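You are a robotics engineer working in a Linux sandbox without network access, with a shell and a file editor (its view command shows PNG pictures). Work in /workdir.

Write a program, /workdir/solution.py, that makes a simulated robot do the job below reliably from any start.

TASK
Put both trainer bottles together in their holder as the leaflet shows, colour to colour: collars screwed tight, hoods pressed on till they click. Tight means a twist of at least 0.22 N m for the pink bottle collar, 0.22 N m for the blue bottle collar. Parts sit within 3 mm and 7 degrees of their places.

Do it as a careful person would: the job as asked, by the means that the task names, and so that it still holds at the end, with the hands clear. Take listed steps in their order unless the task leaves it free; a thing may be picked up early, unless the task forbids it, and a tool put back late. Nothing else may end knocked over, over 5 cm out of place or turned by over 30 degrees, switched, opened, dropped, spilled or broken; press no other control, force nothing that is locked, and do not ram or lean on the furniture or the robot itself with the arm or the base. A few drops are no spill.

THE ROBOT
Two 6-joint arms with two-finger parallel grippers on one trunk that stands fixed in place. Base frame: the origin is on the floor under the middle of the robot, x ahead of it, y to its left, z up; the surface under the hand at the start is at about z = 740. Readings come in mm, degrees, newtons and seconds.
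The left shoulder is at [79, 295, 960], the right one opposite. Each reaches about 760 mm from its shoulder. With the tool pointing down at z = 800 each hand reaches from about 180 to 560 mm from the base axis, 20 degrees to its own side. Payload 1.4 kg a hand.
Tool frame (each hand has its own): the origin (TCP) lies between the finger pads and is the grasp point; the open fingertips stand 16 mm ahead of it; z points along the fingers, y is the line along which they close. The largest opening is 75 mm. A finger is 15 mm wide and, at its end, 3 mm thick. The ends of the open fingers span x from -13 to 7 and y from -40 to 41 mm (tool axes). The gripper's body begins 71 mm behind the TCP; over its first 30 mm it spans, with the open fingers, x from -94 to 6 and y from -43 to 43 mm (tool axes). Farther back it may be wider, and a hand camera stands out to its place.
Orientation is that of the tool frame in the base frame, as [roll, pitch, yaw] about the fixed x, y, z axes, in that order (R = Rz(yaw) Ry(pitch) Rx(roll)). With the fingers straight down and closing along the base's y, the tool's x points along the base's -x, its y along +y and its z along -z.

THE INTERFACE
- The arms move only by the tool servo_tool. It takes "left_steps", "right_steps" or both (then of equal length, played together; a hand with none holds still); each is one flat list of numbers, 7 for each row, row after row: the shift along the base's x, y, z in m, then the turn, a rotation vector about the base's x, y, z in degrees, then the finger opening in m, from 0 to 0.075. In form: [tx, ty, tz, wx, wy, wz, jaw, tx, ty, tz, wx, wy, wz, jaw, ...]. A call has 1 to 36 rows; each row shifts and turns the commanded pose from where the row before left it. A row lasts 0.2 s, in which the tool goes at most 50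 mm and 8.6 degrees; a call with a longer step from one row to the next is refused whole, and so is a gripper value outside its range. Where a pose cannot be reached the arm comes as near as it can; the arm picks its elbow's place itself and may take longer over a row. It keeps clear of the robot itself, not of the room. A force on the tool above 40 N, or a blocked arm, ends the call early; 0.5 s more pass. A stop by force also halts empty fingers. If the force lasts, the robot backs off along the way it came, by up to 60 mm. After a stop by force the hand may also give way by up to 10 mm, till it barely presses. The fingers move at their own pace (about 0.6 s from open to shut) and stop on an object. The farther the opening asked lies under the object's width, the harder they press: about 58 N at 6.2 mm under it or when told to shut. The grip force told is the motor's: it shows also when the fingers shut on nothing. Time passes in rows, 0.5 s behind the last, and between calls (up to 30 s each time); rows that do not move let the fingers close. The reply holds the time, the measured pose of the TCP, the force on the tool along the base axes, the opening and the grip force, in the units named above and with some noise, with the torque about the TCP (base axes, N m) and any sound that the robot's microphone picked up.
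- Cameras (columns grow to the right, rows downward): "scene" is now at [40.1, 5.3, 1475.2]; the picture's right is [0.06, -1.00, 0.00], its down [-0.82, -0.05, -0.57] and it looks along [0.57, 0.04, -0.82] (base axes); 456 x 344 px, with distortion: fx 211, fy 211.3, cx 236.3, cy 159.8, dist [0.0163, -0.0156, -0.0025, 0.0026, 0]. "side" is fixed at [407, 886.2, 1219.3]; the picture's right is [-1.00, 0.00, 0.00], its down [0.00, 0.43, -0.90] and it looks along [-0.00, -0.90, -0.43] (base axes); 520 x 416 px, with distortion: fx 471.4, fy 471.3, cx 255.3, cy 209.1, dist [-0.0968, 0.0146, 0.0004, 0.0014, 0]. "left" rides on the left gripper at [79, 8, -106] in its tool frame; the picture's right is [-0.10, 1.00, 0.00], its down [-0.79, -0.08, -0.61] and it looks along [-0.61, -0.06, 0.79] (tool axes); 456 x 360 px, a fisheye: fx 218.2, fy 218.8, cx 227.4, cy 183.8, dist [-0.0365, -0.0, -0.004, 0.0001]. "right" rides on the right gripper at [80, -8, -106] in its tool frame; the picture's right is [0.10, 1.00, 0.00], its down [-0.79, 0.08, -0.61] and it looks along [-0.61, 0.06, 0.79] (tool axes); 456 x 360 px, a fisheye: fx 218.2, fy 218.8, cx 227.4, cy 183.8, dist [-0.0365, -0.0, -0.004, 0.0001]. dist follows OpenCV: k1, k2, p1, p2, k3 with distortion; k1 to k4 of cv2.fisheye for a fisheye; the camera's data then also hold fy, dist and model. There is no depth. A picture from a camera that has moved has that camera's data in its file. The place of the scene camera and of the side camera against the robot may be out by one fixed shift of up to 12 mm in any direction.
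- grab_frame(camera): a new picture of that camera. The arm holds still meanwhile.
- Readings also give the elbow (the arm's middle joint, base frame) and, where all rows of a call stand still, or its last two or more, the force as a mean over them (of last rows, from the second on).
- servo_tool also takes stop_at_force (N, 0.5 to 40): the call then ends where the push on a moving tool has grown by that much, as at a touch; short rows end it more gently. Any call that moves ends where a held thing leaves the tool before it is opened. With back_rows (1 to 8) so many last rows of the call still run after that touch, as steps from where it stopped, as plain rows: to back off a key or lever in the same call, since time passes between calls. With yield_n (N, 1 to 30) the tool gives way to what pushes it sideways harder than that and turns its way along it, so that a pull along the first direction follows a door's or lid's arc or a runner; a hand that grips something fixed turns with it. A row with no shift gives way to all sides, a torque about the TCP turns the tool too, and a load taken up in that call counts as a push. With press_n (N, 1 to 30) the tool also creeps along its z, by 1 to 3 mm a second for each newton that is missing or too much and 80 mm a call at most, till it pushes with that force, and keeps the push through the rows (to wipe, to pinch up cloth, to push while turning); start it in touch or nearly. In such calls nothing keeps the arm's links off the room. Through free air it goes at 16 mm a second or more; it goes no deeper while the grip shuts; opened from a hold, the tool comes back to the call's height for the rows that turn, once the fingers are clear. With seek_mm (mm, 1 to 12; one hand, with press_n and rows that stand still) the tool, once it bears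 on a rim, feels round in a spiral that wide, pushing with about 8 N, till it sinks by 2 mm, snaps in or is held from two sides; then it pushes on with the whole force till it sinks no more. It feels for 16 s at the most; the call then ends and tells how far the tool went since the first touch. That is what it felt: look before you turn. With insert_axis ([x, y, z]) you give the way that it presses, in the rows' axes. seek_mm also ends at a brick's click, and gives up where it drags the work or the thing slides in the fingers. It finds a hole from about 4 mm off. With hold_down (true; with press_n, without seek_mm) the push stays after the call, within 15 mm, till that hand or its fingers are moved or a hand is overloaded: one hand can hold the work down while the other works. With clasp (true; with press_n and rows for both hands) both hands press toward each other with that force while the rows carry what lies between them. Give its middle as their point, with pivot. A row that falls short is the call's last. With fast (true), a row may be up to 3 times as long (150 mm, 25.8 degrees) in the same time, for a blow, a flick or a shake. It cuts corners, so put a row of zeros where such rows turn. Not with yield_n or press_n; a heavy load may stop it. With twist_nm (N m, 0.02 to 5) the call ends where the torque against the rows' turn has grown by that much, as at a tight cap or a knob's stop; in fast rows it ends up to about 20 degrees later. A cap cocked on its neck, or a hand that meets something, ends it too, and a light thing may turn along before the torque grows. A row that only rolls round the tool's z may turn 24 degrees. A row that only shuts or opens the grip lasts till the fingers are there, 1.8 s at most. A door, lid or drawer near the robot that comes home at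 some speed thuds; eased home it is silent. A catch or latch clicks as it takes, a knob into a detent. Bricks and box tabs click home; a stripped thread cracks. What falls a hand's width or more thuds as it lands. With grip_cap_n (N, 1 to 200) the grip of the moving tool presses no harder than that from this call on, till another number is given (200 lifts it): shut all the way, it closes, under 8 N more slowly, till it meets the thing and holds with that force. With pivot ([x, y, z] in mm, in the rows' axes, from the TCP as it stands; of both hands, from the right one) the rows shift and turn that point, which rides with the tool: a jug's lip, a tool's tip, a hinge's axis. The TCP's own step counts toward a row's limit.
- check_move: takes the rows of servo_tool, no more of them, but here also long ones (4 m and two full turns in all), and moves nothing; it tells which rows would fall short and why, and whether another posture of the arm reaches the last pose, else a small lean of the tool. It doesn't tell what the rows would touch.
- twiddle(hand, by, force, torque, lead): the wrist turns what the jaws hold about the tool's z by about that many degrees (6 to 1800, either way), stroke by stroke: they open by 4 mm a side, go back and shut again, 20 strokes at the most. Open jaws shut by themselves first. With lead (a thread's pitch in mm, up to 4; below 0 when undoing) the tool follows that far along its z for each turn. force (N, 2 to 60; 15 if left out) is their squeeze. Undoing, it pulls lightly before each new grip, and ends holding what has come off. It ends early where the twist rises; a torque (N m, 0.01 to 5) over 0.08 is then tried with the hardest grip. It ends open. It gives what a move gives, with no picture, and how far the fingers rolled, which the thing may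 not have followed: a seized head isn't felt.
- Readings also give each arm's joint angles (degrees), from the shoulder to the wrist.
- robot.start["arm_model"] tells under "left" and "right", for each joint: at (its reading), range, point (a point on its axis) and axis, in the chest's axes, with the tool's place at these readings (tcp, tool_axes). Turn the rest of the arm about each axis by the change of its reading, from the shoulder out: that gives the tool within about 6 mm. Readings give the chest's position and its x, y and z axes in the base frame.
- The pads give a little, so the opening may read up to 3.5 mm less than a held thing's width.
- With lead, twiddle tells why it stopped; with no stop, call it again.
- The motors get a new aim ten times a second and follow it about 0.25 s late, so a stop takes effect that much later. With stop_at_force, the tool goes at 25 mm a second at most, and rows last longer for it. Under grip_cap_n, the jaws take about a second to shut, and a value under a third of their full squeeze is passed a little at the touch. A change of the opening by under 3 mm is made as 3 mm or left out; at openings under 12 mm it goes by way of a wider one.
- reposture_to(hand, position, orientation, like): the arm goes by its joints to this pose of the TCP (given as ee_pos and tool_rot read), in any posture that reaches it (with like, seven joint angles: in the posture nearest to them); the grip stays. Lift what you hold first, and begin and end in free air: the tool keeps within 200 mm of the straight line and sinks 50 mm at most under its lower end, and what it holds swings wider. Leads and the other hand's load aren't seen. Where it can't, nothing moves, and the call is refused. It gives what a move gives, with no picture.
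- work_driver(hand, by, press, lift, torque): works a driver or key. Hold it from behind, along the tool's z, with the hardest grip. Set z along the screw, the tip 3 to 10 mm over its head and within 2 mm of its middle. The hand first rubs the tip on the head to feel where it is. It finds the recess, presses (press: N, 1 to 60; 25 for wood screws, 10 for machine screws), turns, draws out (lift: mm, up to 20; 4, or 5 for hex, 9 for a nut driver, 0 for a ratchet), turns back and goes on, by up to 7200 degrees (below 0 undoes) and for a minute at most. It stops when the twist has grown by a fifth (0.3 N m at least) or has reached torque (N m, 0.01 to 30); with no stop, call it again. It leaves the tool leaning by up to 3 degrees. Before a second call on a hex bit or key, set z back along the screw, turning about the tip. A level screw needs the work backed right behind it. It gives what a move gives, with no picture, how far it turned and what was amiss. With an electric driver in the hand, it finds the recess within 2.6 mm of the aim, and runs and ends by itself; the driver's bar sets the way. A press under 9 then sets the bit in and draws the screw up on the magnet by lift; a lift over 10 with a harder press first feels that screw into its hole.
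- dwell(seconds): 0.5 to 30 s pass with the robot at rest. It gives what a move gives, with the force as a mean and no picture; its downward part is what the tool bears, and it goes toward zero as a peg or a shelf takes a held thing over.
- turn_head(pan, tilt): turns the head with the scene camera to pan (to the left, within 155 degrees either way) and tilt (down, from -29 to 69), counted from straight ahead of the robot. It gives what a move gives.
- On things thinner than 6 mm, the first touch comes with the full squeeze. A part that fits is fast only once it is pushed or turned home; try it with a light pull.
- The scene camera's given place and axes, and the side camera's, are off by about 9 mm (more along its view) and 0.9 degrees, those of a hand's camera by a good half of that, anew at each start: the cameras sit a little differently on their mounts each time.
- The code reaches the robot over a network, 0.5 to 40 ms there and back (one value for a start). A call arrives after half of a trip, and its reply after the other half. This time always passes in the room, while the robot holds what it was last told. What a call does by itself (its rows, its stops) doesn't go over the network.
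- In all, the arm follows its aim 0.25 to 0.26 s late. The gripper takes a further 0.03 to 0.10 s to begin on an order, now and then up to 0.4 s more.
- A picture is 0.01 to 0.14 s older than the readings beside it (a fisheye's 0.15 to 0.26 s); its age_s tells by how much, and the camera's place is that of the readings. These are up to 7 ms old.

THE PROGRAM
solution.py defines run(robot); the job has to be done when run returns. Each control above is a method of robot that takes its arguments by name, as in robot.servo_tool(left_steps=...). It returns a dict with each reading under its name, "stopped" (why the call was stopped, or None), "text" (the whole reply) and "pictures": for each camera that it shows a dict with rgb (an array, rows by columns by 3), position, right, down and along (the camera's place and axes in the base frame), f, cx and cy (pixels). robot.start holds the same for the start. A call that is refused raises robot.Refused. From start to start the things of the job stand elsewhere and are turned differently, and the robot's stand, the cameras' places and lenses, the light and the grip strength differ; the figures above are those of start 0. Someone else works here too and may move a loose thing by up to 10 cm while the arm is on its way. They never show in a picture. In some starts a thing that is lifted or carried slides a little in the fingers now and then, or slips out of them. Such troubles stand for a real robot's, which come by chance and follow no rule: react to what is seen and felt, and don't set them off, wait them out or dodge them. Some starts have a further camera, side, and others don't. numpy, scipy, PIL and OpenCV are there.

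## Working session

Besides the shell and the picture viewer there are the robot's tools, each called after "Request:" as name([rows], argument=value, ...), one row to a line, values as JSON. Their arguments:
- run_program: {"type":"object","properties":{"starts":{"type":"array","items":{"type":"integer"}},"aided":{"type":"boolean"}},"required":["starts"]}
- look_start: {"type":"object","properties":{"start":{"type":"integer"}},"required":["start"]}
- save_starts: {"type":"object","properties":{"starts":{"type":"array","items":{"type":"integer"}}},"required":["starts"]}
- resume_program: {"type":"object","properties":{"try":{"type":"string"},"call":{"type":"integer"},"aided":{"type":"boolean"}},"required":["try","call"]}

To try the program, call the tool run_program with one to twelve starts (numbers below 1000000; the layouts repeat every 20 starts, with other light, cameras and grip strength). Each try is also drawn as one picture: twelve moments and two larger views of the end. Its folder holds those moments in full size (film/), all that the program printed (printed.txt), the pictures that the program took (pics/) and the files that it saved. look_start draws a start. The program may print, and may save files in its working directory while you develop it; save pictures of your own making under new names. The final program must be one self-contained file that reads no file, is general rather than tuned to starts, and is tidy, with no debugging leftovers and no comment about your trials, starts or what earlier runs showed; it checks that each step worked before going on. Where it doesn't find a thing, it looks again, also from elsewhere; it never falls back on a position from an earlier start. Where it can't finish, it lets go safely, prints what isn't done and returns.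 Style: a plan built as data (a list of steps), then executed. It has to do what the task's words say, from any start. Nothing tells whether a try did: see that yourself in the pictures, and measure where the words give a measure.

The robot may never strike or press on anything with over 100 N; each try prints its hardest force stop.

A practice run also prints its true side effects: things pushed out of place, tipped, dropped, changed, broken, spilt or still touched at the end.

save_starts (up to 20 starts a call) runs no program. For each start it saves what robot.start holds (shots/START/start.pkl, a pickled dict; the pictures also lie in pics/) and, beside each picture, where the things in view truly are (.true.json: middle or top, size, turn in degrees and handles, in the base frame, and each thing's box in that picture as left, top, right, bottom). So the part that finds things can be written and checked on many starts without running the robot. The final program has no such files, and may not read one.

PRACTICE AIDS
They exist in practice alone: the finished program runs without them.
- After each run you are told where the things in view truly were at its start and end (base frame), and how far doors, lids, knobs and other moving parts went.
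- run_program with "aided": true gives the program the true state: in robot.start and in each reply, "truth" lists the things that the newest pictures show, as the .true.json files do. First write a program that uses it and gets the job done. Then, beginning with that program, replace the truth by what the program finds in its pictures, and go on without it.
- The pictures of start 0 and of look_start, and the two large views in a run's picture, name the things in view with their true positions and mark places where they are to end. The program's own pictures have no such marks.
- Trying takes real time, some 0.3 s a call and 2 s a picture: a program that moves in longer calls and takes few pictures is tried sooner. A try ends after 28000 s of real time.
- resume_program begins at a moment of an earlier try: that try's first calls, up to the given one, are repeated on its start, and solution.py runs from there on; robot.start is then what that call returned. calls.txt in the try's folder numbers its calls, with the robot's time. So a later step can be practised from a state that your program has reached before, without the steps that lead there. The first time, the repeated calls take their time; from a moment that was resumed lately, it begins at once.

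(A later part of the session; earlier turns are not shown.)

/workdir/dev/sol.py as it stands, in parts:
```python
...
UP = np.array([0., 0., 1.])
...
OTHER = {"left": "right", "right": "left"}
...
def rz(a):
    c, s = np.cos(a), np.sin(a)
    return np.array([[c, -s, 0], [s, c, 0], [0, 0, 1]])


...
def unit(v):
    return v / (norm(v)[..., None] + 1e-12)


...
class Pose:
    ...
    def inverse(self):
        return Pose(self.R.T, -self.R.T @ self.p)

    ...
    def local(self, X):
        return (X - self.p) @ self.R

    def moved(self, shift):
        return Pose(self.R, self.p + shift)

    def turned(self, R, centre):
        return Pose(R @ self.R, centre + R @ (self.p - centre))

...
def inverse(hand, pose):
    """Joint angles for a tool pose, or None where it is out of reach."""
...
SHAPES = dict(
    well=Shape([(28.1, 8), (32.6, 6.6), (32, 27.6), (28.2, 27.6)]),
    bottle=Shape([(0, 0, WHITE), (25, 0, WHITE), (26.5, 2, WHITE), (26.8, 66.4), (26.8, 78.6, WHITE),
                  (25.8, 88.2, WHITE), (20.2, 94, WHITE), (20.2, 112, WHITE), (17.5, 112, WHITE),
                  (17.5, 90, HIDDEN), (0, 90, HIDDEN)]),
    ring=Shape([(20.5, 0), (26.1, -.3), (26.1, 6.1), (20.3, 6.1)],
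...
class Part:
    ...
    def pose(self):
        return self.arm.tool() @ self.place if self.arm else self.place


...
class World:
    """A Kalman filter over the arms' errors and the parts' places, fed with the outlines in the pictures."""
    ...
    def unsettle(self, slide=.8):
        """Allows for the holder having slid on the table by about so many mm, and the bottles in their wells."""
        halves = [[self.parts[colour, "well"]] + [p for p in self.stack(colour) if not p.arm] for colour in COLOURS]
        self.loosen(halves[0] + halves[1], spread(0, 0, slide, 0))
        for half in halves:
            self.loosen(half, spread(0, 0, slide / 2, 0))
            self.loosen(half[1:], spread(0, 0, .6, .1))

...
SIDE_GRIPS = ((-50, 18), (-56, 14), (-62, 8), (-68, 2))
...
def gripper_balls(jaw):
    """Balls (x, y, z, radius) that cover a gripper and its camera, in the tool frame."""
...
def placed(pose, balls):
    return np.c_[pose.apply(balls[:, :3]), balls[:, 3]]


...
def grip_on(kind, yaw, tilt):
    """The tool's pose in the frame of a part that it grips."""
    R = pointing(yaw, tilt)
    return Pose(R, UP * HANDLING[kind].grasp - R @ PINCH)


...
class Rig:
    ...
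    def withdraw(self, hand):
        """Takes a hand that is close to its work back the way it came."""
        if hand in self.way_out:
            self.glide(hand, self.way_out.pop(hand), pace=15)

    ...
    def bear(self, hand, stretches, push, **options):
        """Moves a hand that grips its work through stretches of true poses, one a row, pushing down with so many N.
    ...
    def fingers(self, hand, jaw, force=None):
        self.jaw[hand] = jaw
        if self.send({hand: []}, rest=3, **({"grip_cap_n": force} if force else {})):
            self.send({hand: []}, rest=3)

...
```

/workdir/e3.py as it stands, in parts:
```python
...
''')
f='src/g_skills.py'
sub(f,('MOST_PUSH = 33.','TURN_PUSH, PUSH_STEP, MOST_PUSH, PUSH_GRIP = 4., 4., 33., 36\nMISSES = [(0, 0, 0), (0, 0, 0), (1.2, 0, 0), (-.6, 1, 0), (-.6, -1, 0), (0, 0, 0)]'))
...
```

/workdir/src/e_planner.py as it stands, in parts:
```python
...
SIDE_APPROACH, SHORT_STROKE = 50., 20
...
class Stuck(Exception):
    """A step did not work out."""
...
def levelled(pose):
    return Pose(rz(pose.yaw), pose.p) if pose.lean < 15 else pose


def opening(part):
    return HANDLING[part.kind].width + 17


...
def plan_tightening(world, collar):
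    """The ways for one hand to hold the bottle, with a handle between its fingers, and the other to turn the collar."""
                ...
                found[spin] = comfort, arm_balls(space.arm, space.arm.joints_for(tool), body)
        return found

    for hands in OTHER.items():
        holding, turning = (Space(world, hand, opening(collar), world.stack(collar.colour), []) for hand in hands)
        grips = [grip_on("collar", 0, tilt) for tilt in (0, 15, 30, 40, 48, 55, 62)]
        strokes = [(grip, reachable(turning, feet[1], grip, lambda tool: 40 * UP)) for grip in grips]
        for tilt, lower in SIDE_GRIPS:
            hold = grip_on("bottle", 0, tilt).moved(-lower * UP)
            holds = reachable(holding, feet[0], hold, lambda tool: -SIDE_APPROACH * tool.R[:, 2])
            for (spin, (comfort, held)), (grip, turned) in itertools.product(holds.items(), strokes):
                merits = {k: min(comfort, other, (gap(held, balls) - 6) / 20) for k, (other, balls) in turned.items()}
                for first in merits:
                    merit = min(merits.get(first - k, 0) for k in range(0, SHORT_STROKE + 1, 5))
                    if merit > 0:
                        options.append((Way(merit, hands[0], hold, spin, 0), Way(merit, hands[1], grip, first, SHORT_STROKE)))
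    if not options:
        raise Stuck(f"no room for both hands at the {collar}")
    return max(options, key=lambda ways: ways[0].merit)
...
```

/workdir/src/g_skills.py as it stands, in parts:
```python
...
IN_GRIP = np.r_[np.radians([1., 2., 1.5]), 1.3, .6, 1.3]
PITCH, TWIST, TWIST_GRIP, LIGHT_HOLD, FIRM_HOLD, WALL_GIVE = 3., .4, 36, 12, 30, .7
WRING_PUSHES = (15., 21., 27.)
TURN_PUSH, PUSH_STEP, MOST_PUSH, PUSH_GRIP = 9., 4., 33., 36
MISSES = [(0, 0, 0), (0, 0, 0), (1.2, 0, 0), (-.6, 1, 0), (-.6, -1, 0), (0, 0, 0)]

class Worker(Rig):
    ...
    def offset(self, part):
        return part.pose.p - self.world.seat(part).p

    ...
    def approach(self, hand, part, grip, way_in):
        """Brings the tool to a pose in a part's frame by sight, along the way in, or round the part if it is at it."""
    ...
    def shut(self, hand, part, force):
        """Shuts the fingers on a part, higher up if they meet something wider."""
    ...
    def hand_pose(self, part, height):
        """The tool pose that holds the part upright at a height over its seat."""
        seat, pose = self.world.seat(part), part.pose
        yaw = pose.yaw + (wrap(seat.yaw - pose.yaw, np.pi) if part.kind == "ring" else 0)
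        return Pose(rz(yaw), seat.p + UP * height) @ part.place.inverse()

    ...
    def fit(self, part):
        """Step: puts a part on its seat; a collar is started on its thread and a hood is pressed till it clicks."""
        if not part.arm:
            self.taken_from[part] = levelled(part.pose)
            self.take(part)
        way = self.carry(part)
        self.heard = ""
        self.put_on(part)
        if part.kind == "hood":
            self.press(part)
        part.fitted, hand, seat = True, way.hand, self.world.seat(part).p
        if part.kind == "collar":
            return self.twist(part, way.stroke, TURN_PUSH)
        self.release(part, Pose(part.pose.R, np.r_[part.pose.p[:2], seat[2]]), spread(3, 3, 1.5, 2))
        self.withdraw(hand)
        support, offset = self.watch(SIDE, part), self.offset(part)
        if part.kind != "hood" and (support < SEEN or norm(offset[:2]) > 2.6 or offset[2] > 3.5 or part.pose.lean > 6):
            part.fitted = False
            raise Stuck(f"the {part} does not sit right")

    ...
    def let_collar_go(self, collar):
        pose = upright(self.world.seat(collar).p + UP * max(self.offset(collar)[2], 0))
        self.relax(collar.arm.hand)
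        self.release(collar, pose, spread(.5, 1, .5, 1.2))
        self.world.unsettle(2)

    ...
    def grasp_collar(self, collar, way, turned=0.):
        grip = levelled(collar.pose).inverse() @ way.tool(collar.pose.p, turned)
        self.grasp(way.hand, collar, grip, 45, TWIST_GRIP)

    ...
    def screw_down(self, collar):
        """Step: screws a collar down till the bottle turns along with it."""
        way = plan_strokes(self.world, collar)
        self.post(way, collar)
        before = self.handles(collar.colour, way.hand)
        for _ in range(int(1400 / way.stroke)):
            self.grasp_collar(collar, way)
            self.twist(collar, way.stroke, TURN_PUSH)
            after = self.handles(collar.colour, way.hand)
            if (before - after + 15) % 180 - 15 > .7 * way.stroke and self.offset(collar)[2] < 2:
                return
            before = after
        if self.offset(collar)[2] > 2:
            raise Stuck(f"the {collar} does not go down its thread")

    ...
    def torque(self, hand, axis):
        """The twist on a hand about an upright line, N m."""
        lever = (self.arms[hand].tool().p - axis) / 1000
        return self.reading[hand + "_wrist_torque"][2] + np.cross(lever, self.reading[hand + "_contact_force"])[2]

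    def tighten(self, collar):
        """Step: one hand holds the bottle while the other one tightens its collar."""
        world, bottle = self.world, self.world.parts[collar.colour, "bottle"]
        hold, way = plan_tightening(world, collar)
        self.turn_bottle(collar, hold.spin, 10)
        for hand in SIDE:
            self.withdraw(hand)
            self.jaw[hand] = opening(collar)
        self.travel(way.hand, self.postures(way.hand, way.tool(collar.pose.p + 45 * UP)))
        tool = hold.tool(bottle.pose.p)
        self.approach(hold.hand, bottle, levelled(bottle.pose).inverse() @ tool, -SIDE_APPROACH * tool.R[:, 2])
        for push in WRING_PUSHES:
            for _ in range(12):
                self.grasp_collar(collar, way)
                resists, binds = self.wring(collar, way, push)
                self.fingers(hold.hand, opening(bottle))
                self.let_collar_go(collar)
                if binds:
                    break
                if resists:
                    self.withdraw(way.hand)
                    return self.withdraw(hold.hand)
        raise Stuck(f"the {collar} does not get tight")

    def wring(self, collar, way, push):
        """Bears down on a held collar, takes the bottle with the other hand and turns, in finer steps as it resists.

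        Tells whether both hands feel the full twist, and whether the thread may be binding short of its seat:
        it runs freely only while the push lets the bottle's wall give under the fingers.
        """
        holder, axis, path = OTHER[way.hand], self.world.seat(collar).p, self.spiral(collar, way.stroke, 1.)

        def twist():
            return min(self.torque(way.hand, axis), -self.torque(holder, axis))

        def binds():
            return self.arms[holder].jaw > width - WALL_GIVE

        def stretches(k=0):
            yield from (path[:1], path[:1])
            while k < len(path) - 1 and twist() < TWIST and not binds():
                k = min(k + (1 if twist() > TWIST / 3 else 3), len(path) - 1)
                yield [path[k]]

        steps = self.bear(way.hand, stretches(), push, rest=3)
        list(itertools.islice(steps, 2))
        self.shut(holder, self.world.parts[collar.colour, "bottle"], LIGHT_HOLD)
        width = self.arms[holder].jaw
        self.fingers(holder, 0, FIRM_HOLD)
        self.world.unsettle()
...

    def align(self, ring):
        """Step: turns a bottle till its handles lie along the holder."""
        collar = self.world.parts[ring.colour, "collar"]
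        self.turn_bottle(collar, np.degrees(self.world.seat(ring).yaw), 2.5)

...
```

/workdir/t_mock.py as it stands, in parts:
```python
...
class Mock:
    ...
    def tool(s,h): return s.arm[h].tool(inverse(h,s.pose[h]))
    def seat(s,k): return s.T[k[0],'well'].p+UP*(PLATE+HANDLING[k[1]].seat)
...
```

```bash
cd /workdir; sed -n 1,28p src/e_planner.py; grep -n "PINCH" src/[a-e]*.py | head -20; sed -n '/^def plan_strokes/,/^def /p' src/e_planner.py;  sed -n '/^class Space/,/^def /p' src/e_planner.py; sed -n '/^def gripper_balls/,/^def /p' src/e_planner.py
```

```text
# ---------------------------------------------------------------- keeping clear

PLATFORM_EDGE, PLATFORM_TOP, MAST = 172., 865., (-30., 50.)
CLEAR, LINK_MARGIN, NEAREST_WRIST, OWN_ARM = 14., 10., 70., 53.
JOINT_SWEEP, EASY_ELBOW = np.array([1, 1, 1, .6, .5, .3]), np.radians(34.)
TILTS = (0, 10, 20, 30, 38, 46, 54, 62, 70)
SIDE_GRIPS = ((-50, 18), (-56, 14), (-62, 8), (-68, 2))
SIDE_APPROACH, SHORT_STROKE = 50., 20
PINCH = np.array([1.5, 0., 10.5])
REST_POSTURE = np.array([25., 0., 100., 60., 0., 0.])


@dataclass(frozen=True)
class Handling:
    """How a kind of part is taken and put on; heights in mm."""
    grasp: float      # of the pinch over the part's foot
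    width: float      # of the part between the fingers
    force: float      # of the grip, N
    lift: float       # till it is free of what it stood on
    seat: float       # of its foot over the bottle's, when it is home
    clear: float      # over the seat, where it is free to move sideways
    mouth: float      # over the seat, where it has to be in line
    drop: float       # over the seat, where it is let go
    rest: float       # over the seat, the most at which it counts as on
    rim: float        # over the seat, of what it has to meet


HANDLING = dict(
src/e_planner.py:9:PINCH = np.array([1.5, 0., 10.5])
src/e_planner.py:234:    return Pose(R, UP * HANDLING[kind].grasp - R @ PINCH)
def plan_strokes(world, collar):
    """The best way for either hand to turn a collar in long strokes; of equal ones, the more upright."""
    ways = [(plan_put(world, hand, collar, grip_on("collar", 0, tilt)), tilt) for tilt in TILTS for hand in SIDE]
    way, _ = max(ways, key=lambda option: option[0].merit - option[1] / 220)
    if way.merit == -np.inf:
        raise Stuck(f"no way to get at the {collar}")
    return way


def lift_of(world, part):
class Space:
    """Measures the room round an arm; without are parts that it may touch, others are the other arm's postures."""

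    def __init__(self, world, hand, jaw, without=(), others=None, loaded=True):
        self.arm, other = world.arms[hand], world.arms[OTHER[hand]]
        self.body = gripper_balls(jaw)
        self.load = load_balls(world, self.arm) if loaded else []
        standing_parts = [p for p in world.known() if not p.arm and p not in without]
        self.columns = np.array([c for p in standing_parts for c in columns(p)] + [(0, 0, 0, 0)]
                                + [stand for part, stand in world.stands.items() if part not in without])
        self.trays, self.back = list(world.trays.values()), world.back
        other_body = np.concatenate([gripper_balls(other.jaw)] + load_balls(world, other))
        postures = [other.q] if others is None else others
        self.other = np.concatenate([arm_balls(other, q, other_body) for q in postures] + [np.zeros((1, 4))])

    def to_things(self, balls):
        aside = norm(balls[:, None, :2] - self.columns[:, :2]) - self.columns[:, 2]
        above = balls[:, 2:3] - self.columns[:, 3]
        gaps = np.hypot(np.maximum(aside, 0), np.maximum(above, 0)) + np.minimum(np.maximum(aside, above), 0)
        return (gaps.min(1) - balls[:, 3]).min()

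    def to_rims(self, balls):
        on_trays = np.array([tray.local(balls[:, :3]) for tray in self.trays]).reshape(-1, len(balls), 3)
        aside, above = abs((abs(on_trays[..., :2]) - TRAY_HALF).max(2)) - 2, on_trays[..., 2] - TRAY_RIM
        return (np.hypot(np.maximum(aside, 0), np.maximum(above, 0)) - balls[:, 3]).min(initial=np.inf)

    def to_own_arm(self, q):
        tool, points, _ = forward(self.arm.hand, q)
        return gap_to_line(placed(tool, self.body), points[1], points[2]) - OWN_ARM

    def clearance(self, q):
        """The least distance of the hand and its load from anything, less a margin for what is known roughly."""
        tool = self.arm.tool(q)
        hand, links = placed(tool, self.body), link_balls(self.arm, q)
        x, y, z, r = np.r_[hand, links[-2:]].T
        gaps = [min((z - r - TABLE - TRAY - np.clip(r, 0, TRAY_RIM)).min(), self.to_rims(hand)) + CLEAR / 2,
                (np.maximum(x - PLATFORM_EDGE, z - PLATFORM_TOP) - r).min() - 8,
                (np.maximum(.82 * (self.back - x) + .57 * (z - TABLE), z - 1020) - r).min() + CLEAR,
                (np.hypot(x - MAST[0], y) - r).min() - MAST[1],
                (links[-2, :3] - shoulder(self.arm.hand)) @ rz(q[0])[:, 0] - NEAREST_WRIST,
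                self.to_own_arm(q)]
        hand = np.concatenate([hand] + [placed(tool, balls) for balls in self.load])
        return min(*gaps, self.to_things(hand), gap(np.r_[hand, links + [0, 0, 0, LINK_MARGIN]], self.other) - 10)

    def comfort(self, poses):
        """Over 0 where the arm can take all the poses, up to 1 where it has plenty of room in each."""
        postures = [self.arm.joints_for(pose) for pose in poses]
        room = min(joint_room(q) for q in postures)
        if room < 2:
            return -1.
        elbow = min(q[2] for q in postures) - JOINT_LOW[2]
        return min((room - 2) / 14, (elbow / EASY_ELBOW) ** 2, (min(map(self.clearance, postures)) - 3) / CLEAR, 1)

    def route(self, goal):
        """Postures on a free way to the goal: grows a tree of free stretches from each end till the two meet."""
        start, rng = self.arm.q, np.random.default_rng(0)
        ends = [(q, self.clearance(q) - 2) for q in (start, goal)]

        def length(way):
            return sum(np.degrees(norm((b - a) * JOINT_SWEEP)) for a, b in zip(way, way[1:]))

        def clear(q):
            return self.clearance(q) >= min(CLEAR, *(room + .5 * length([q, end]) for end, room in ends))

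        def free(a, b):
            steps = np.linspace(0, 1, int(length([a, b]) / 2) + 3)[1:-1]
            return all(clear(a + t * (b - a)) for t in rng.permutation(steps))

        def detours(q):
            tool, outward = self.arm.tool(q), rz(q[0])[:, 0]
            for up, back in ((35, 0), (70, 0), (70, 60), (120, 40)):
                yield self.arm.joints_for(tool.moved(up * UP - back * outward))
            yield np.r_[q[0], rest_posture(self.arm.hand)[1:]]
            while True:
                yield q + np.radians(rng.normal([0, -8, 0, -5, 0, 0], [14, 14, 18, 20, 18, 25]) * rng.uniform(.3, 1.6))

        def tidy(way):
            for i, j in itertools.combinations(range(len(way)), 2):
                if j > i + 1 and free(way[i], way[j]):
                    return tidy(way[:i + 1] + way[j:])
            return way

        if free(start, goal):
            return [start, goal]
        trees = [[start]], [[goal]]
        for vias in itertools.islice(zip(detours(start), detours(goal)), 250):
            for via in vias:
                if joint_room(via) > 2 and clear(via):
                    joined = [next((branch for branch in sorted(tree, key=lambda b: length(b + [via]))[:4]
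                                    if free(branch[-1], via)), None) for tree in trees]
                    if all(joined):
                        return tidy(joined[0] + [via] + joined[1][::-1])
                    for tree, branch in zip(trees, joined):
                        tree += [branch + [via]] if branch else []
        raise Stuck(f"no free way for the {self.arm.hand} arm")


def rest_posture(hand):
def gripper_balls(jaw):
    """Balls (x, y, z, radius) that cover a gripper and its camera, in the tool frame."""
    balls = [(x, y, -78, 19) for x in (-76, -44, -12) for y in (-26, 0, 26)]
    balls += [(-44, 0, -105, 33), (-44, 0, -138, 35), (82, 0, -112, 18), (50, 0, -110, 8), (15, 0, -110, 8)]
    for z, side in itertools.product((14, 7, -2, -12, -24, -36, -49, -62), (1, -1)):
        half, back = np.interp(z, *FINGER_THICKNESS) / 2, np.interp(z, *FINGER_BACK) - 12 * (z < -55)
        for x in np.linspace(FINGER_FRONT - half, back + min(half, 5), int((FINGER_FRONT - back) / 14) + 2):
            balls.append((x, side * (jaw / 2 + half), z, half))
    return np.array(balls)


def part_balls(part):
```

```bash
cd /workdir; cat src/d_world.py
```

```text
# ---------------------------------------------------------------- what is where

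KINDS = ("well", "bottle", "ring", "straw", "teat", "collar", "hood")
COLOURS = ("pink", "blue")
TRAY, PLATE, NECK = 4., 8., 112.
POSTS = dict(ring=(25., 60.), straw=(7., 46.))
POSTS_ON_TRAY, TRAY_HALF, TRAY_RIM = np.array([[45., 55., 0.], [88., -25., 0.]]), np.array([118., 108.]), 12.
REST_HEIGHT = dict(well=0., bottle=TRAY / 2, ring=TRAY + 59.5, straw=TRAY, teat=TRAY, collar=TRAY, hood=TRAY)
WORKSPACE = np.array([[180., -580.], [760., 580.]])
SIGHT = 480.
SURE, SEEN = .6, .45


def spread(tilt, yaw, across, height):
    """Standard deviations of a part's place, from degrees and mm."""
    return np.r_[np.radians([tilt, tilt, yaw]), across, across, height]


class World:
    """A Kalman filter over the arms' errors and the parts' places, fed with the outlines in the pictures."""

    def __init__(self, start):
        self.arms = {hand: Arm(hand, start) for hand in SIDE}
        self.parts = {(colour, kind): Part(kind, colour) for colour in COLOURS for kind in KINDS}
        self.slot, size = {}, 0
        for thing in [*self.arms.values(), *self.parts.values()]:
            width = Arm.SIZE if isinstance(thing, Arm) else 6
            self.slot[thing], size = slice(size, size + width), size + width
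        self.cov = np.diag(np.r_[Arm.SPREAD, Arm.SPREAD, np.ones(6 * len(self.parts))] ** 2)
        self.last_seen = {arm: arm.q for arm in self.arms.values()}
        self.stands, self.trays, self.back = {}, {}, WORKSPACE[1, 0]

    def known(self):
        return [part for part in self.parts.values() if part.place is not None]

    def stack(self, colour):
        """The parts that have been fitted in a well, from the bottom up."""
        return [self.parts[colour, kind] for kind in KINDS if self.parts[colour, kind].fitted]

    def note_fixtures(self):
        """Rings and straws stand on posts, which tell where their trays are; the leaflet leans behind them all."""
        for colour in COLOURS:
            loose = [p for p in self.known() if p.colour == colour and not p.arm and not p.fitted and p.pose.lean < 15]
            posted = [p for p in loose if p.kind in POSTS and abs(p.pose.p[2] - TABLE - REST_HEIGHT[p.kind]) < 8]
            self.stands.update({p: (*p.pose.p[:2], POSTS[p.kind][0], TABLE + TRAY + POSTS[p.kind][1]) for p in posted})
            small = [p.pose.p for p in loose if p.kind in ("teat", "collar", "hood")]
            if len(posted) == 2 and small:
                ring, straw = (np.r_[p.pose.p[:2], TABLE + TRAY] for p in posted)
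                trays = []
                for a, b in (POSTS_ON_TRAY, POSTS_ON_TRAY * [-1, 1, 1]):
                    R = rz(azimuth(straw - ring) - azimuth(b - a))
                    trays.append(Pose(R, ring - R @ a))
                self.trays[colour] = min(trays, key=lambda tray: norm(tray.p - np.mean(small, 0)))
        if self.stands:
            self.back = max(stand[0] for stand in self.stands.values()) + 70

    def sort_by_colour(self, kind):
        """Of two parts that look alike, each goes with the bottle whose other parts are nearer."""
        pair = [self.parts[colour, kind] for colour in COLOURS]
        others = [[p.pose.p for p in self.known() if p.paint == colour and p.kind != "well"] for colour in COLOURS]
        if all(part.place is not None for part in pair) and all(others):
            if (pair[0].pose.p - pair[1].pose.p) @ (np.mean(others[0], 0) - np.mean(others[1], 0)) < 0:
                for colour, part in zip(COLOURS, pair[::-1]):
                    part.colour, self.parts[colour, kind] = colour, part

    def seat(self, part):
        """The pose of a part when it is home."""
        R = rz(azimuth(self.parts["blue", "well"].pose.p - self.parts["pink", "well"].pose.p))
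        if part.kind == "bottle":
            return Pose(R, self.parts[part.colour, "well"].pose.p + UP * PLATE)
        mouth = self.parts[part.colour, "bottle"].pose.apply(UP * NECK)
        return Pose(R, mouth + UP * (HANDLING[part.kind].seat - NECK))

    def calibrate(self, shots):
        size = 2 * Arm.SIZE
        self.cov[:size, :size] = 2 * calibrate(list(self.arms.values()), shots)

    def put(self, part, place, deviations, arm=None):
        """Gives a part a new place, forgetting what was known of the old one."""
        own = self.slot[part]
        part.place, part.arm = place, arm
        self.cov[own, :] = self.cov[:, own] = 0
        self.cov[own, own] = np.diag(deviations ** 2)

    def loosen(self, parts, deviations):
        """Allows for the parts having moved together by about so much."""
        for a, b in itertools.product(parts, repeat=2):
            self.cov[self.slot[a], self.slot[b]] += np.diag(deviations ** 2)

    def unsettle(self, slide=.8):
        """Allows for the holder having slid on the table by about so many mm, and the bottles in their wells."""
        halves = [[self.parts[colour, "well"]] + [p for p in self.stack(colour) if not p.arm] for colour in COLOURS]
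        self.loosen(halves[0] + halves[1], spread(0, 0, slide, 0))
        for half in halves:
            self.loosen(half, spread(0, 0, slide / 2, 0))
            self.loosen(half[1:], spread(0, 0, .6, .1))

    def forget_rest(self, arm, q):
        """The rest of an arm's error fades as its posture changes."""
        keep = .97 * np.exp(-np.degrees(norm(q - self.last_seen[arm])) / 25)
        own = slice(self.slot[arm].start + Arm.REST.start, self.slot[arm].stop)
        self.last_seen[arm] = q
        arm.x[Arm.REST] *= keep
        self.cov[own, :] *= keep
        self.cov[:, own] *= keep
        self.cov[own, own] += (1 - keep ** 2) * np.diag(Arm.SPREAD[Arm.REST] ** 2)

    def view(self, shot):
        grippers = [(Gripper(shot.jaw), shot.arm.tool(shot.q), None)]
        if shot.q is shot.arm.q:
            other = self.arms[OTHER[shot.arm.hand]]
            grippers.append((Gripper(other.jaw), other.tool(), None))
        return View(shot, shot.arm.camera(shot.q), grippers)

    def blockers(self, view, part, pose):
        disc = [(DISC, Pose(np.eye(3), np.r_[pose.p[:2], TABLE + REST_HEIGHT["ring"]]), None)]
        return (view.blockers + [(p.shape, p.pose, p.paint) for p in self.known() if p is not part]
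                + disc * (part.kind == "ring" and not part.arm and not part.fitted))

    def relative(self, part, pose, shot, camera_twists):
        """How the part turns and shifts against the camera with each number of the state."""
        J, A = np.zeros((6, len(self.cov))), about(pose.p)
        J[:, self.slot[shot.arm]] -= A @ camera_twists
        J[:, self.slot[part]] = np.eye(6)
        if part.arm:
            J[:, self.slot[part.arm]] += A @ part.arm.twists()[0]
            J[:, self.slot[part]] = np.kron(np.eye(2), part.arm.tool().R)
        return J

    def advance(self, step):
        for arm in self.arms.values():
            arm.x += step[self.slot[arm]]
        for part in self.known():
            part.place = part.place.nudged(step[self.slot[part]])

    def observe(self, shot, parts=None):
        """Corrects arms and parts by a picture; tells for each part in view what share of its outline is there."""
        for arm in self.arms.values():
            self.forget_rest(arm, shot.q if arm is shot.arm else arm.q)
        view, twists, outlines, reaches, support = self.view(shot), shot.arm.twists(shot.q)[1], {}, {}, {}
        for part in self.known() if parts is None else parts:
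            pose = part.pose
            distance = norm(pose.p - view.camera.p)
            if distance < SIGHT:
                J = self.relative(part, pose, shot, twists)[3:]
                doubt = np.sqrt(np.trace(J @ self.cov @ J.T)) * view.lens.f[0] / distance
                reaches[part] = np.clip(2 * doubt, 3, 12), np.clip(1.8 * view.lens.f[0] / distance, 2, 4)
        prior, moved = np.linalg.inv(self.cov), np.zeros(len(self.cov))
        H = prior
        for turn, share in enumerate((1, .7, .45, .3, .2, 0, 0)):
            view.camera, H, g = shot.arm.camera(shot.q), prior.copy(), -prior @ moved
            for part, (first_reach, last_reach) in reaches.items():
                pose = part.pose
                if turn == 0 or turn == 3 and first_reach > 4:
                    outlines[part] = view.visible(part, pose, self.blockers(view, part, pose))
                if enough(outlines[part]):
                    reach = round(max(last_reach, first_reach * share))
                    support[part], local, pull = view.measure(part, pose, outlines[part], reach)
                    J = self.relative(part, pose, shot, twists)
                    H += J.T @ local @ J
                    g += J.T @ pull
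            step = np.linalg.solve(H, g)
            self.advance(step)
            moved += step
        self.cov = np.linalg.inv(H)
        self.cov = (self.cov + self.cov.T) / 2
        return support

    def fit(self, views, part, pose, deviations):
        """Fits a guess to the nearest views that show it; returns the share of its outline that is there, and the pose."""
        outlines = {}
        for view in sorted(views, key=lambda v: norm(v.camera.p - pose.p)):
            if len(outlines) < 5 and norm(view.camera.p - pose.p) < SIGHT:
                outline = view.visible(part, pose, self.blockers(view, part, pose))
                if enough(outline):
                    outlines[view] = outline
        prior, moved, shares = np.diag(deviations ** -2.), np.zeros(6), [0.]
        for reach in (9, 7, 5, 3, 2, 2) if outlines else ():
            shares, Hs, gs = zip(*(view.measure(part, pose, outline, reach) for view, outline in outlines.items()))
            step = np.linalg.solve(prior + sum(Hs), sum(gs) - prior @ moved)
            pose, moved = pose.nudged(step), moved + step
        counts = [(outline[2] != WHITE).sum() for outline in outlines.values()] or [0]
        return np.dot(shares, counts) / (sum(counts) + 12), pose

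    def refit(self, shots, part, guesses, deviations, least):
        """Gives a part the pose that fits best of those near the guesses, if so much of its outline is there."""
        views = [self.view(shot) for shot in shots]
        share, pose = max((self.fit(views, part, guess, deviations) for guess in guesses), key=lambda fit: fit[0])
        if share > least:
            self.put(part, part.arm.tool().inverse() @ pose if part.arm else pose, deviations / 3, part.arm)
        return share > least

    def guesses(self, view, middle, radius, parts, poses_of):
        """The parts' best places for a patch of their paint, the likeliest first."""
        found = []
        for part in {p.kind: p for p in parts[::-1]}.values():
            matches = [(0., None)]
            for pose in poses_of(part):
                mark = pose.apply(part.shape.mark)
                spot = view.on_level(middle, mark[2])
                distance = norm(spot - view.camera.p)
                inside = (spot[:2] > WORKSPACE[0]).all() and (spot[:2] < WORKSPACE[1]).all()
                if inside and distance < SIGHT and 10 < radius * distance / view.lens.f[0] < 110:
                    matches.append(view.match(part, pose.moved(spot - mark), radius))
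            score, pose = max(matches, key=lambda m: m[0])
            if score > .3:
                found.append((score, part, view.match(part, pose, 4)[1]))
        return sorted(found, key=lambda f: -f[0])[:3]

    def find(self, shots, parts, poses_of, doubt):
        """Looks for parts in the shots and gives those that it finds their places; doubt is the cameras' error in mm."""
        views, options = [self.view(shot) for shot in shots], []
        for part in parts:
            part.place = part.arm = None

        def accept(least):
            for share, like, pose, rest in sorted(options, key=lambda option: -option[0]):
                wanted = [p for p in parts if p.place is None and (p.kind, p.paint) == (like.kind, like.paint)]
                middle = pose.apply(like.shape.mark)
                if wanted and share > least and all(norm(p.pose.apply(p.shape.mark) - middle) > 25 for p in self.known()):
                    self.put(wanted[0], Pose(pose.R, np.r_[pose.p[:2], rest]), spread(1, 8, 8, 2 if like.kind == "bottle" else .7))

        for view, paint in itertools.product(views, HUE):
            for middle, radius in view.patches(paint, self.known()):
                missing = [p for p in parts if p.place is None and p.paint == paint]
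                for _, part, pose in self.guesses(view, middle, radius, missing, poses_of):
                    share, fitted = self.fit(views, part, pose, spread(1.5, 15, 15, doubt))
                    options.append((share - (fitted.p - pose.p)[2] ** 2 / (8 * doubt) ** 2, part, fitted, pose.p[2]))
                accept(.72)
        accept(SEEN)

    def missing(self, shots, parts, least):
        """Those of the parts that the shots should show and don't, neither at their places nor just beside them."""
        seen = [self.observe(shot) for shot in shots]
        return [p for p in parts if p.place is None
                or max((s[p] for s in seen if p in s), default=1) < least
                and not self.refit(shots, p, [p.pose], spread(8, 10, 4, 3), SURE)]

    def recheck(self, shots):
        """Finds the parts that are no longer where they were; what stands in the holder goes with it."""
        loose = [p for p in self.parts.values() if not p.arm and not p.fitted]
        for part in loose:
            self.loosen([part], spread(1, 4, 4, .5))
        self.find(shots, self.missing(shots, loose, SURE), standing, 4)
        if any(self.parts[colour, "well"].place is None for colour in COLOURS):
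            return
        for colour in COLOURS:
            for part in self.stack(colour):
                seat = self.seat(part).p
                self.put(part, Pose(part.pose.R, np.r_[seat[:2], part.pose.p[2]]), spread(1, 10, 2, 1))
        tops = [p for colour in COLOURS for p in self.stack(colour)[-1:] if p.kind not in ("ring", "collar")]
        gone = self.missing(shots, tops, SEEN)
        for part in gone:
            part.fitted = False
        self.find(shots, gone, standing, 4)
        self.note_fixtures()


def standing(part):
    """The poses of a part as it is laid out."""
    yaws = np.arange(0, 180, 22.5) if part.kind == "ring" else [0]
    return [Pose(rz(np.radians(yaw)), UP * (TABLE + REST_HEIGHT[part.kind])) for yaw in yaws]
```

```bash
cd /workdir; sed -n 1,150p src/c_shapes.py
```

```text
# ---------------------------------------------------------------- the parts and their outlines

HIDDEN, WHITE, PAINTED, BORDER = -1, 0, 1, 2
MODEL_ERROR = np.r_[np.radians([1., 1., 1.]), .2, .2, .2]
HUE = dict(pink=[.7, -.7, 0], blue=[-.7, 0, .7], green=[-.55, .8, -.25], yellow=[.55, .25, -.8])


class Shape:
    """A turned part: its section as corners (r, z, paint of the next side), and its handles if it has any."""
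    CELLS = 4
    HANDLE_RADIUS = 4.9
    step = .9

    def __init__(self, section, handle=None):
        self.corners = np.array([c[:2] for c in section], float)
        self.paint = np.array([c[2] if len(c) > 2 else PAINTED for c in section])
        self.sides = np.roll(self.corners, -1, 0) - self.corners
        self.normals = unit(self.sides[:, ::-1] * [1, -1])
        self.handle = None if handle is None else np.array(handle, float)
        extent = self.corners if handle is None else np.r_[self.corners, self.handle + [5, -5]]
        self.low, self.top, self.width = extent[:, 1].min(), extent[:, 1].max(), extent[:, 0].max()
        self.radius = self.corners[:, 0].max()
        self.middle = UP * (self.low + self.top) / 2
        self.bound = np.hypot(self.width, (self.top - self.low) / 2) + 1
        painted = self.corners[(self.paint == PAINTED) | (np.roll(self.paint, 1) == PAINTED)]
        self.mark = UP * np.average(painted[:, 1], weights=painted[:, 0])
        self.grid = np.zeros((int((self.top - self.low + 4) * self.CELLS), int((self.width + 2) * self.CELLS)), np.uint8)
        cv2.fillPoly(self.grid, [self.cell(self.corners)], 2 if (self.paint == WHITE).any() else 1)
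        if handle is not None:
            line = cv2.polylines(np.ones_like(self.grid), [self.cell(self.handle)], False, 0)
            self.to_handle = cv2.distanceTransform(line, cv2.DIST_L2, 5) / self.CELLS

    def cell(self, rz_points):
        return np.round((rz_points - [0, self.low - 2]) * self.CELLS).astype(np.int32)

    def solid(self, X):
        """0 outside the part, 1 inside a painted part, 2 inside a white one."""
        row = np.clip(((X[..., 2] - self.low + 2) * self.CELLS + .5).astype(int), 0, len(self.grid) - 1)

        def column(r):
            return np.minimum((r * self.CELLS + .5).astype(int), self.grid.shape[1] - 1)

        inside = self.grid[row, column(np.hypot(X[..., 0], X[..., 1]))]
        if self.handle is None:
            return inside
        return inside | (np.hypot(self.to_handle[row, column(abs(X[..., 0]))], X[..., 1]) < self.HANDLE_RADIUS)

    def outline(self, eye, step):
        """Edge points as seen from the eye, the normals away from their paint, and their kinds."""
        points, normals, kinds = [], [], []
        away, facing = np.hypot(eye[0], eye[1]) + 1e-9, np.arctan2(eye[1], eye[0])

        def round_axis(r, z, angle):
            return np.c_[r * np.cos(angle + facing), r * np.sin(angle + facing), z + 0 * angle]

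        def spread(start, side, spacing):
            count = max(1, int(norm(side) / spacing + .5))
            return start + side * ((np.arange(count) + .5) / count)[:, None]

        def add(X, N, kind):
            points.append(X)
            normals.append(N)
            kinds.extend([kind] * len(X))

        for i, (r, z) in enumerate(self.corners):
            n0, n1, paint0, paint1 = self.normals[i - 1], self.normals[i], self.paint[i - 1], self.paint[i]
            if r > 1 and HIDDEN not in (paint0, paint1):
                angle = np.linspace(0, 2 * np.pi, int(2 * np.pi * r / step) + 3, endpoint=False)
                front0, front1 = (n[0] * (away * np.cos(angle) - r) + n[1] * (eye[2] - z) for n in (n0, n1))
                if paint0 != paint1:
                    keep, kind = (front0 > 0) & (front1 > 0), BORDER
                    out = self.sides[i] if paint0 else -self.sides[i - 1]
                else:
                    keep, kind, out = (front0 * front1 < 0) & (n0[0] * n1[1] > n0[1] * n1[0]), paint0, n0 + n1
                X = round_axis(r, z, angle[keep])
                N = np.cross(np.cross(UP, X), X - eye)
                add(X, N * np.sign((N * round_axis(*out, angle[keep])).sum(1, keepdims=True)), kind)
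            if abs(n1[0]) > .05 and paint1 != HIDDEN and max(r, r + self.sides[i, 0]) > 1:
                c = (r - n1[1] * (eye[2] - z) / n1[0]) / away
                for angle in (np.arccos(c), -np.arccos(c)) if abs(c) < 1 else ():
                    along = spread(self.corners[i], self.sides[i], step)
                    angles = np.full(len(along), angle)
                    add(round_axis(*along.T, angles), round_axis(*n1, angles), paint1)
        for a, b in zip(self.handle, self.handle[1:]) if self.handle is not None else ():
            along = spread(a, b - a, 1.5 * step)
            for flip in (1, -1):
                X = np.c_[flip * along[:, 0], 0 * along[:, 0], along[:, 1]]
                N = unit(np.cross([flip * (b - a)[0], 0, (b - a)[1]], X - eye))
                add(np.r_[X + N * self.HANDLE_RADIUS, X - N * self.HANDLE_RADIUS], np.r_[N, -N], PAINTED)
        return np.concatenate(points), unit(np.concatenate(normals)), np.array(kinds)


SHAPES = dict(
    well=Shape([(28.1, 8), (32.6, 6.6), (32, 27.6), (28.2, 27.6)]),
    bottle=Shape([(0, 0, WHITE), (25, 0, WHITE), (26.5, 2, WHITE), (26.8, 66.4), (26.8, 78.6, WHITE),
                  (25.8, 88.2, WHITE), (20.2, 94, WHITE), (20.2, 112, WHITE), (17.5, 112, WHITE),
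                  (17.5, 90, HIDDEN), (0, 90, HIDDEN)]),
    ring=Shape([(20.5, 0), (26.1, -.3), (26.1, 6.1), (20.3, 6.1)],
               handle=[(29, 2), (41.5, 1), (46, -3), (52, -16), (50, -37), (41, -54)]),
    straw=Shape([(0, 0, HIDDEN), (3.7, 0, HIDDEN), (3.7, 44, HIDDEN), (3.7, 46), (3.7, 80.6), (16.3, 80.6),
                 (16.3, 85.6), (20.2, 85.6), (20.2, 87.7), (7.3, 87.7), (7.3, 98), (0, 98, HIDDEN)]),
    teat=Shape([(0, 0), (20, 0), (20, 2.7), (16.5, 2.7), (16.5, 10), (14.5, 17), (9.8, 22), (5.6, 28),
                (5.6, 39), (0, 39)]),
    collar=Shape([(21.3, 0), (25.5, 0), (25.9, 18.7), (23.2, 18.7), (23.3, 24.8), (16.3, 24.8), (16.3, 20),
                  (21.3, 20)]),
    hood=Shape([(0, 0), (25.8, 0), (25.3, 18), (23.8, 28), (21.8, 35), (16, 40.5), (8, 43), (0, 44)]),
)
SOFT = dict(teat=11.2)
DISC = Shape([(0, -3), (20, -3), (20, .5), (0, .5)])


class Squeezed:
    """A soft shape, narrowed to a share of its width along a direction."""

    def __init__(self, shape, direction, share):
        self.shape, self.squeeze = shape, np.eye(3) - (1 - share) * np.outer(direction, direction)
        self.relax = np.linalg.inv(self.squeeze)

    def __getattr__(self, name):
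        return getattr(self.shape, name)

    def solid(self, X):
        return self.shape.solid(X @ self.relax)

    def outline(self, eye, step):
        X, N, kind = self.shape.outline(eye @ self.relax, step)
        return X @ self.squeeze, unit(N @ self.relax), kind


class Gripper:
    """A gripper as something that hides edges."""
    middle, bound, step = np.array([-25., 0., -35.]), 110., 1.5

    def __init__(self, jaw):
        self.jaw = jaw

    def solid(self, X):
        x, y, z = X[..., 0], abs(X[..., 1]) - self.jaw / 2, X[..., 2]
        finger = (z < FINGER_TIP + 1.5) & (y > 0) & (y < np.interp(z, *FINGER_THICKNESS) + 1.5)
        palm = (z < -56) & (abs(X[..., 1]) < 70)
        return 3 * ((finger | palm) & (x < FINGER_FRONT + 1.5) & (x > np.interp(z, *FINGER_BACK) - 1.5))


class Part:
    """A part of the job. Its place is in the base frame, or in the tool frame of the arm that holds it."""

    def __init__(self, kind, colour, place=None):
        self.kind, self.colour, self.place = kind, colour, place
        self.paint = dict(straw="green", teat="yellow").get(kind, colour)
        self.arm = None
```

```bash
cd /workdir; python3 - <<'E'
import sys; sys.path.insert(0,'dev')
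from sol import *
H=np.array(SHAPES['ring'].handle,float); H=np.concatenate([np.linspace(a,b,10) for a,b in zip(H,H[1:])])
for tilt,lower in SIDE_GRIPS:
  for deeper,dl in ((0,0),(4,0),(4,3),(5,5)):
    g=grip_on('bottle',0,tilt).moved(-(lower+dl)*UP); d=unit(g.R[:,2]*[1,1,0]); g=g.moved(deeper*d)
    P=-d[None]*H[:,:1]+UP*(H[:,1:]+90); L=g.local(P); i=L[:,2].argmin()
    B=placed(g,gripper_balls(62))
    print(tilt,lower+dl,deeper,'handle nearest z_tool %.1f at x %.1f'%(L[i,2]-4.9,L[i,0]),'lowest',(B[:,2]-B[:,3]).min().round(1),'TCP z',g.p[2].round(1), 'x axis',g.R[:,0].round(2))
E
```

```text
-50 18 0 handle nearest z_tool -49.6 at x -4.3 lowest 30.1 TCP z 61.6 x axis [-0.64  0.    0.77]
-50 18 4 handle nearest z_tool -52.6 at x -6.9 lowest 30.1 TCP z 61.6 x axis [-0.64  0.    0.77]
-50 21 4 handle nearest z_tool -54.6 at x -4.6 lowest 27.1 TCP z 58.6 x axis [-0.64  0.    0.77]
-50 23 5 handle nearest z_tool -56.6 at x -3.7 lowest 25.1 TCP z 56.6 x axis [-0.64  0.    0.77]
-56 14 0 handle nearest z_tool -47.6 at x -1.8 lowest 23.2 TCP z 64.6 x axis [-0.56  0.    0.83]
-56 14 4 handle nearest z_tool -51.0 at x -4.1 lowest 23.2 TCP z 64.6 x axis [-0.56  0.    0.83]
-56 17 4 handle nearest z_tool -52.6 at x -1.6 lowest 20.2 TCP z 61.6 x axis [-0.56  0.    0.83]
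-56 19 5 handle nearest z_tool -54.6 at x -0.5 lowest 18.2 TCP z 59.6 x axis [-0.56  0.    0.83]
-62 8 0 handle nearest z_tool -44.9 at x -1.6 lowest 18.6 TCP z 69.6 x axis [-0.47  0.    0.88]
-62 8 4 handle nearest z_tool -48.4 at x -3.4 lowest 18.6 TCP z 69.6 x axis [-0.47  0.    0.88]
-62 11 4 handle nearest z_tool -49.8 at x -0.8 lowest 15.6 TCP z 66.6 x axis [-0.47  0.    0.88]
-62 13 5 handle nearest z_tool -51.6 at x 0.5 lowest 13.6 TCP z 64.6 x axis [-0.47  0.    0.88]
-68 2 0 handle nearest z_tool -43.4 at x -16.1 lowest 14.3 TCP z 74.5 x axis [-0.37  0.    0.93]
-68 2 4 handle nearest z_tool -47.1 at x -17.6 lowest 14.3 TCP z 74.5 x axis [-0.37  0.    0.93]
-68 5 4 handle nearest z_tool -48.2 at x -14.8 lowest 11.3 TCP z 71.5 x axis [-0.37  0.    0.93]
-68 7 5 handle nearest z_tool -49.9 at x -13.4 lowest 9.3 TCP z 69.5 x axis [-0.37  0.    0.93]
```

```bash
cd /workdir; cat ed.py; cp src/g_skills.py /tmp/g_skills_021.py; python3 - <<'E'
s=open('src/g_skills.py').read()
s=s.replace('''PITCH, TWIST, TWIST_GRIP, LIGHT_HOLD, FIRM_HOLD, WALL_GIVE = 3., .4, 36, 12, 30, .7
WRING_PUSHES = (15., 21., 27.)
TURN_PUSH, PUSH_STEP, MOST_PUSH, PUSH_GRIP = 9., 4., 33., 36
''','''PITCH, RESISTANCE, TWIST = 3., .19, .38
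TWIST_GRIP, PUSH_GRIP, HOLDS = 60, 36, (16, 21, 26, 32, 40)
START_PUSH, SCREW_PUSH, WRING_PUSHES, PUSH_STEP, MOST_PUSH = 9., 18., (23., 27., 30.), 4., 33.
''')
s=s.replace("return self.twist(part, way.stroke, TURN_PUSH)","return self.twist(part, way.stroke, START_PUSH)").replace("self.twist(collar, way.stroke, TURN_PUSH)","self.twist(collar, way.stroke, SCREW_PUSH)")
a=s.index("        tool = hold.tool(bottle.pose.p)\n"); b=s.index("    def align(self, ring):")
s=s[:a]+'''        tool = hold.tool(bottle.pose.p)
        grip = levelled(bottle.pose).inverse() @ tool
        for push in WRING_PUSHES:
            for _ in range(10):
                self.approach(hold.hand, bottle, grip, -SIDE_APPROACH * tool.R[:, 2])
                self.grasp_collar(collar, way)
                tight, binds = self.wring(collar, way, push)
                self.fingers(hold.hand, opening(bottle))
                self.let_collar_go(collar)
                if tight and (not binds or push == WRING_PUSHES[-1]):
                    self.withdraw(way.hand)
                    return self.withdraw(hold.hand)
                if binds:
                    break
        raise Stuck(f"the {collar} does not get tight")

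    def wring(self, collar, way, push):
        """Bears down on a held collar, takes the bottle with the other hand and turns by one stroke at most.

        The thread runs freely only under a firm push and a light hold, so the hold grows only when the bottle slips.
        Tells whether the full twist is felt, and whether the thread binds: a collar that is home turns back easily.
        """
        holder, axis = OTHER[way.hand], self.world.seat(collar).p
        start, angle = self.hand_pose(collar, self.offset(collar)[2]), 0.
        steps = self.bear(way.hand, iter(lambda: [start.turned(rz(-np.radians(angle)), axis)], None), push, rest=3)

        def turn(*shifts):
            """Turns by each of so many degrees; the twist that the two hands then feel."""
            nonlocal angle
            for shift in shifts:
                angle += shift
                next(steps)
            return (self.torque(way.hand, axis) - self.torque(holder, axis)) / 2

        turn(0, 0)
        self.shut(holder, self.world.parts[collar.colour, "bottle"], HOLDS[0])
        self.world.unsettle()
        while turn(3) < RESISTANCE:
            if angle > way.stroke:
                return False, False
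        binds = turn(-3.5, -3.5) < -RESISTANCE
        holds, twist, end = iter(HOLDS[1:]), turn(3), angle + 12
        while twist < TWIST and angle < end:
            before, twist = twist, turn(1 if twist > RESISTANCE else 2)
            if before > RESISTANCE and twist < min(before + .04, TWIST):
                self.fingers(holder, 0, next(holds, HOLDS[-1]))
        return twist >= TWIST, binds

'''+s[b:]
open('src/g_skills.py','w').write(s)
s=open('src/e_planner.py').read()
s=s.replace("SIDE_APPROACH, SHORT_STROKE = 50., 20","SIDE_APPROACH, SIDE_DEPTH, SHORT_STROKE = 50., 3., 20")
s=s.replace('''            hold = grip_on("bottle", 0, tilt).moved(-lower * UP)
''','''            hold = grip_on("bottle", 0, tilt)
            hold = hold.moved(SIDE_DEPTH * unit(hold.R[:, 2] * [1, 1, 0]) - lower * UP)
''')
open('src/e_planner.py','w').write(s)
E
python3 build.py; cat > t_pt.py <<'E'
import sys; sys.argv=['x','0']
import t_mock as M, numpy as np, sol as S, pickle, tl
from tools import truth_poses
for n in range(20):
    m=M.Mock(n,[0,0]); w=S.World(m.start); out=[]
    for k,p in w.parts.items():
        p.place=m.T[k]
    for k,p in w.parts.items():
        if k[1] in('bottle',): p.place=S.Pose(np.eye(3),m.seat(k)); p.fitted=True
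    for c in S.COLOURS:
        for kind in ('ring','straw','teat','collar'):
            p=w.parts[c,kind]; p.place=S.Pose(w.seat(p).R,m.seat((c,kind))); p.fitted=True
    for c in S.COLOURS:
        for st in (20,30):
            S.SHORT_STROKE=st
            try: h,t=S.plan_tightening(w,w.parts[c,'collar']); out.append(f'{c[0]}{st} {h.merit:.2f}')
            except S.Stuck: out.append(f'{c[0]}{st} NONE')
    print(n,*out,flush=True)
E
time python3 t_pt.py
```

```text
def sub(f,*pairs):
    s=open(f).read()
    for a,b in pairs:
        assert s.count(a)==1,(f,a,s.count(a))
        s=s.replace(a,b)
    open(f,'w').write(s)
def span(f,a,b,new):
    s=open(f).read(); i=s.index(a); j=s.index(b,i) if b else len(s)
    open(f,'w').write(s[:i]+new+s[j:])
0 p20 0.77 p30 0.73 b20 0.73 b30 0.70
1 p20 0.96 p30 0.88 b20 0.88 b30 0.82
2 p20 0.71 p30 0.67 b20 0.74 b30 0.70
3 p20 0.96 p30 0.88 b20 0.96 b30 0.88
4 p20 0.72 p30 0.68 b20 0.96 b30 0.88
5 p20 0.96 p30 0.88 b20 0.73 b30 0.68
6 p20 0.96 p30 0.87 b20 0.96 b30 0.88
7 p20 0.96 p30 0.88 b20 0.88 b30 0.82
8 p20 0.93 p30 0.85 b20 0.96 b30 0.88
9 p20 0.92 p30 0.88 b20 0.38 b30 NONE
10 p20 0.74 p30 0.70 b20 0.96 b30 0.82
11 p20 0.96 p30 0.88 b20 0.96 b30 0.88
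12 p20 0.93 p30 0.84 b20 0.96 b30 0.88
13 p20 0.96 p30 0.88 b20 0.96 b30 0.88
14 p20 0.96 p30 0.88 b20 0.96 b30 0.88
15 p20 0.96 p30 0.88 b20 0.96 b30 0.88
16 p20 0.96 p30 0.88 b20 0.76 b30 0.72
17 p20 0.88 p30 0.77 b20 0.96 b30 0.88
18 p20 0.73 p30 0.70 b20 0.77 b30 0.73
19 p20 0.96 p30 0.88 b20 0.96 b30 0.88
real	1m40.643s
user	1m40.109s
sys	0m0.170s
```

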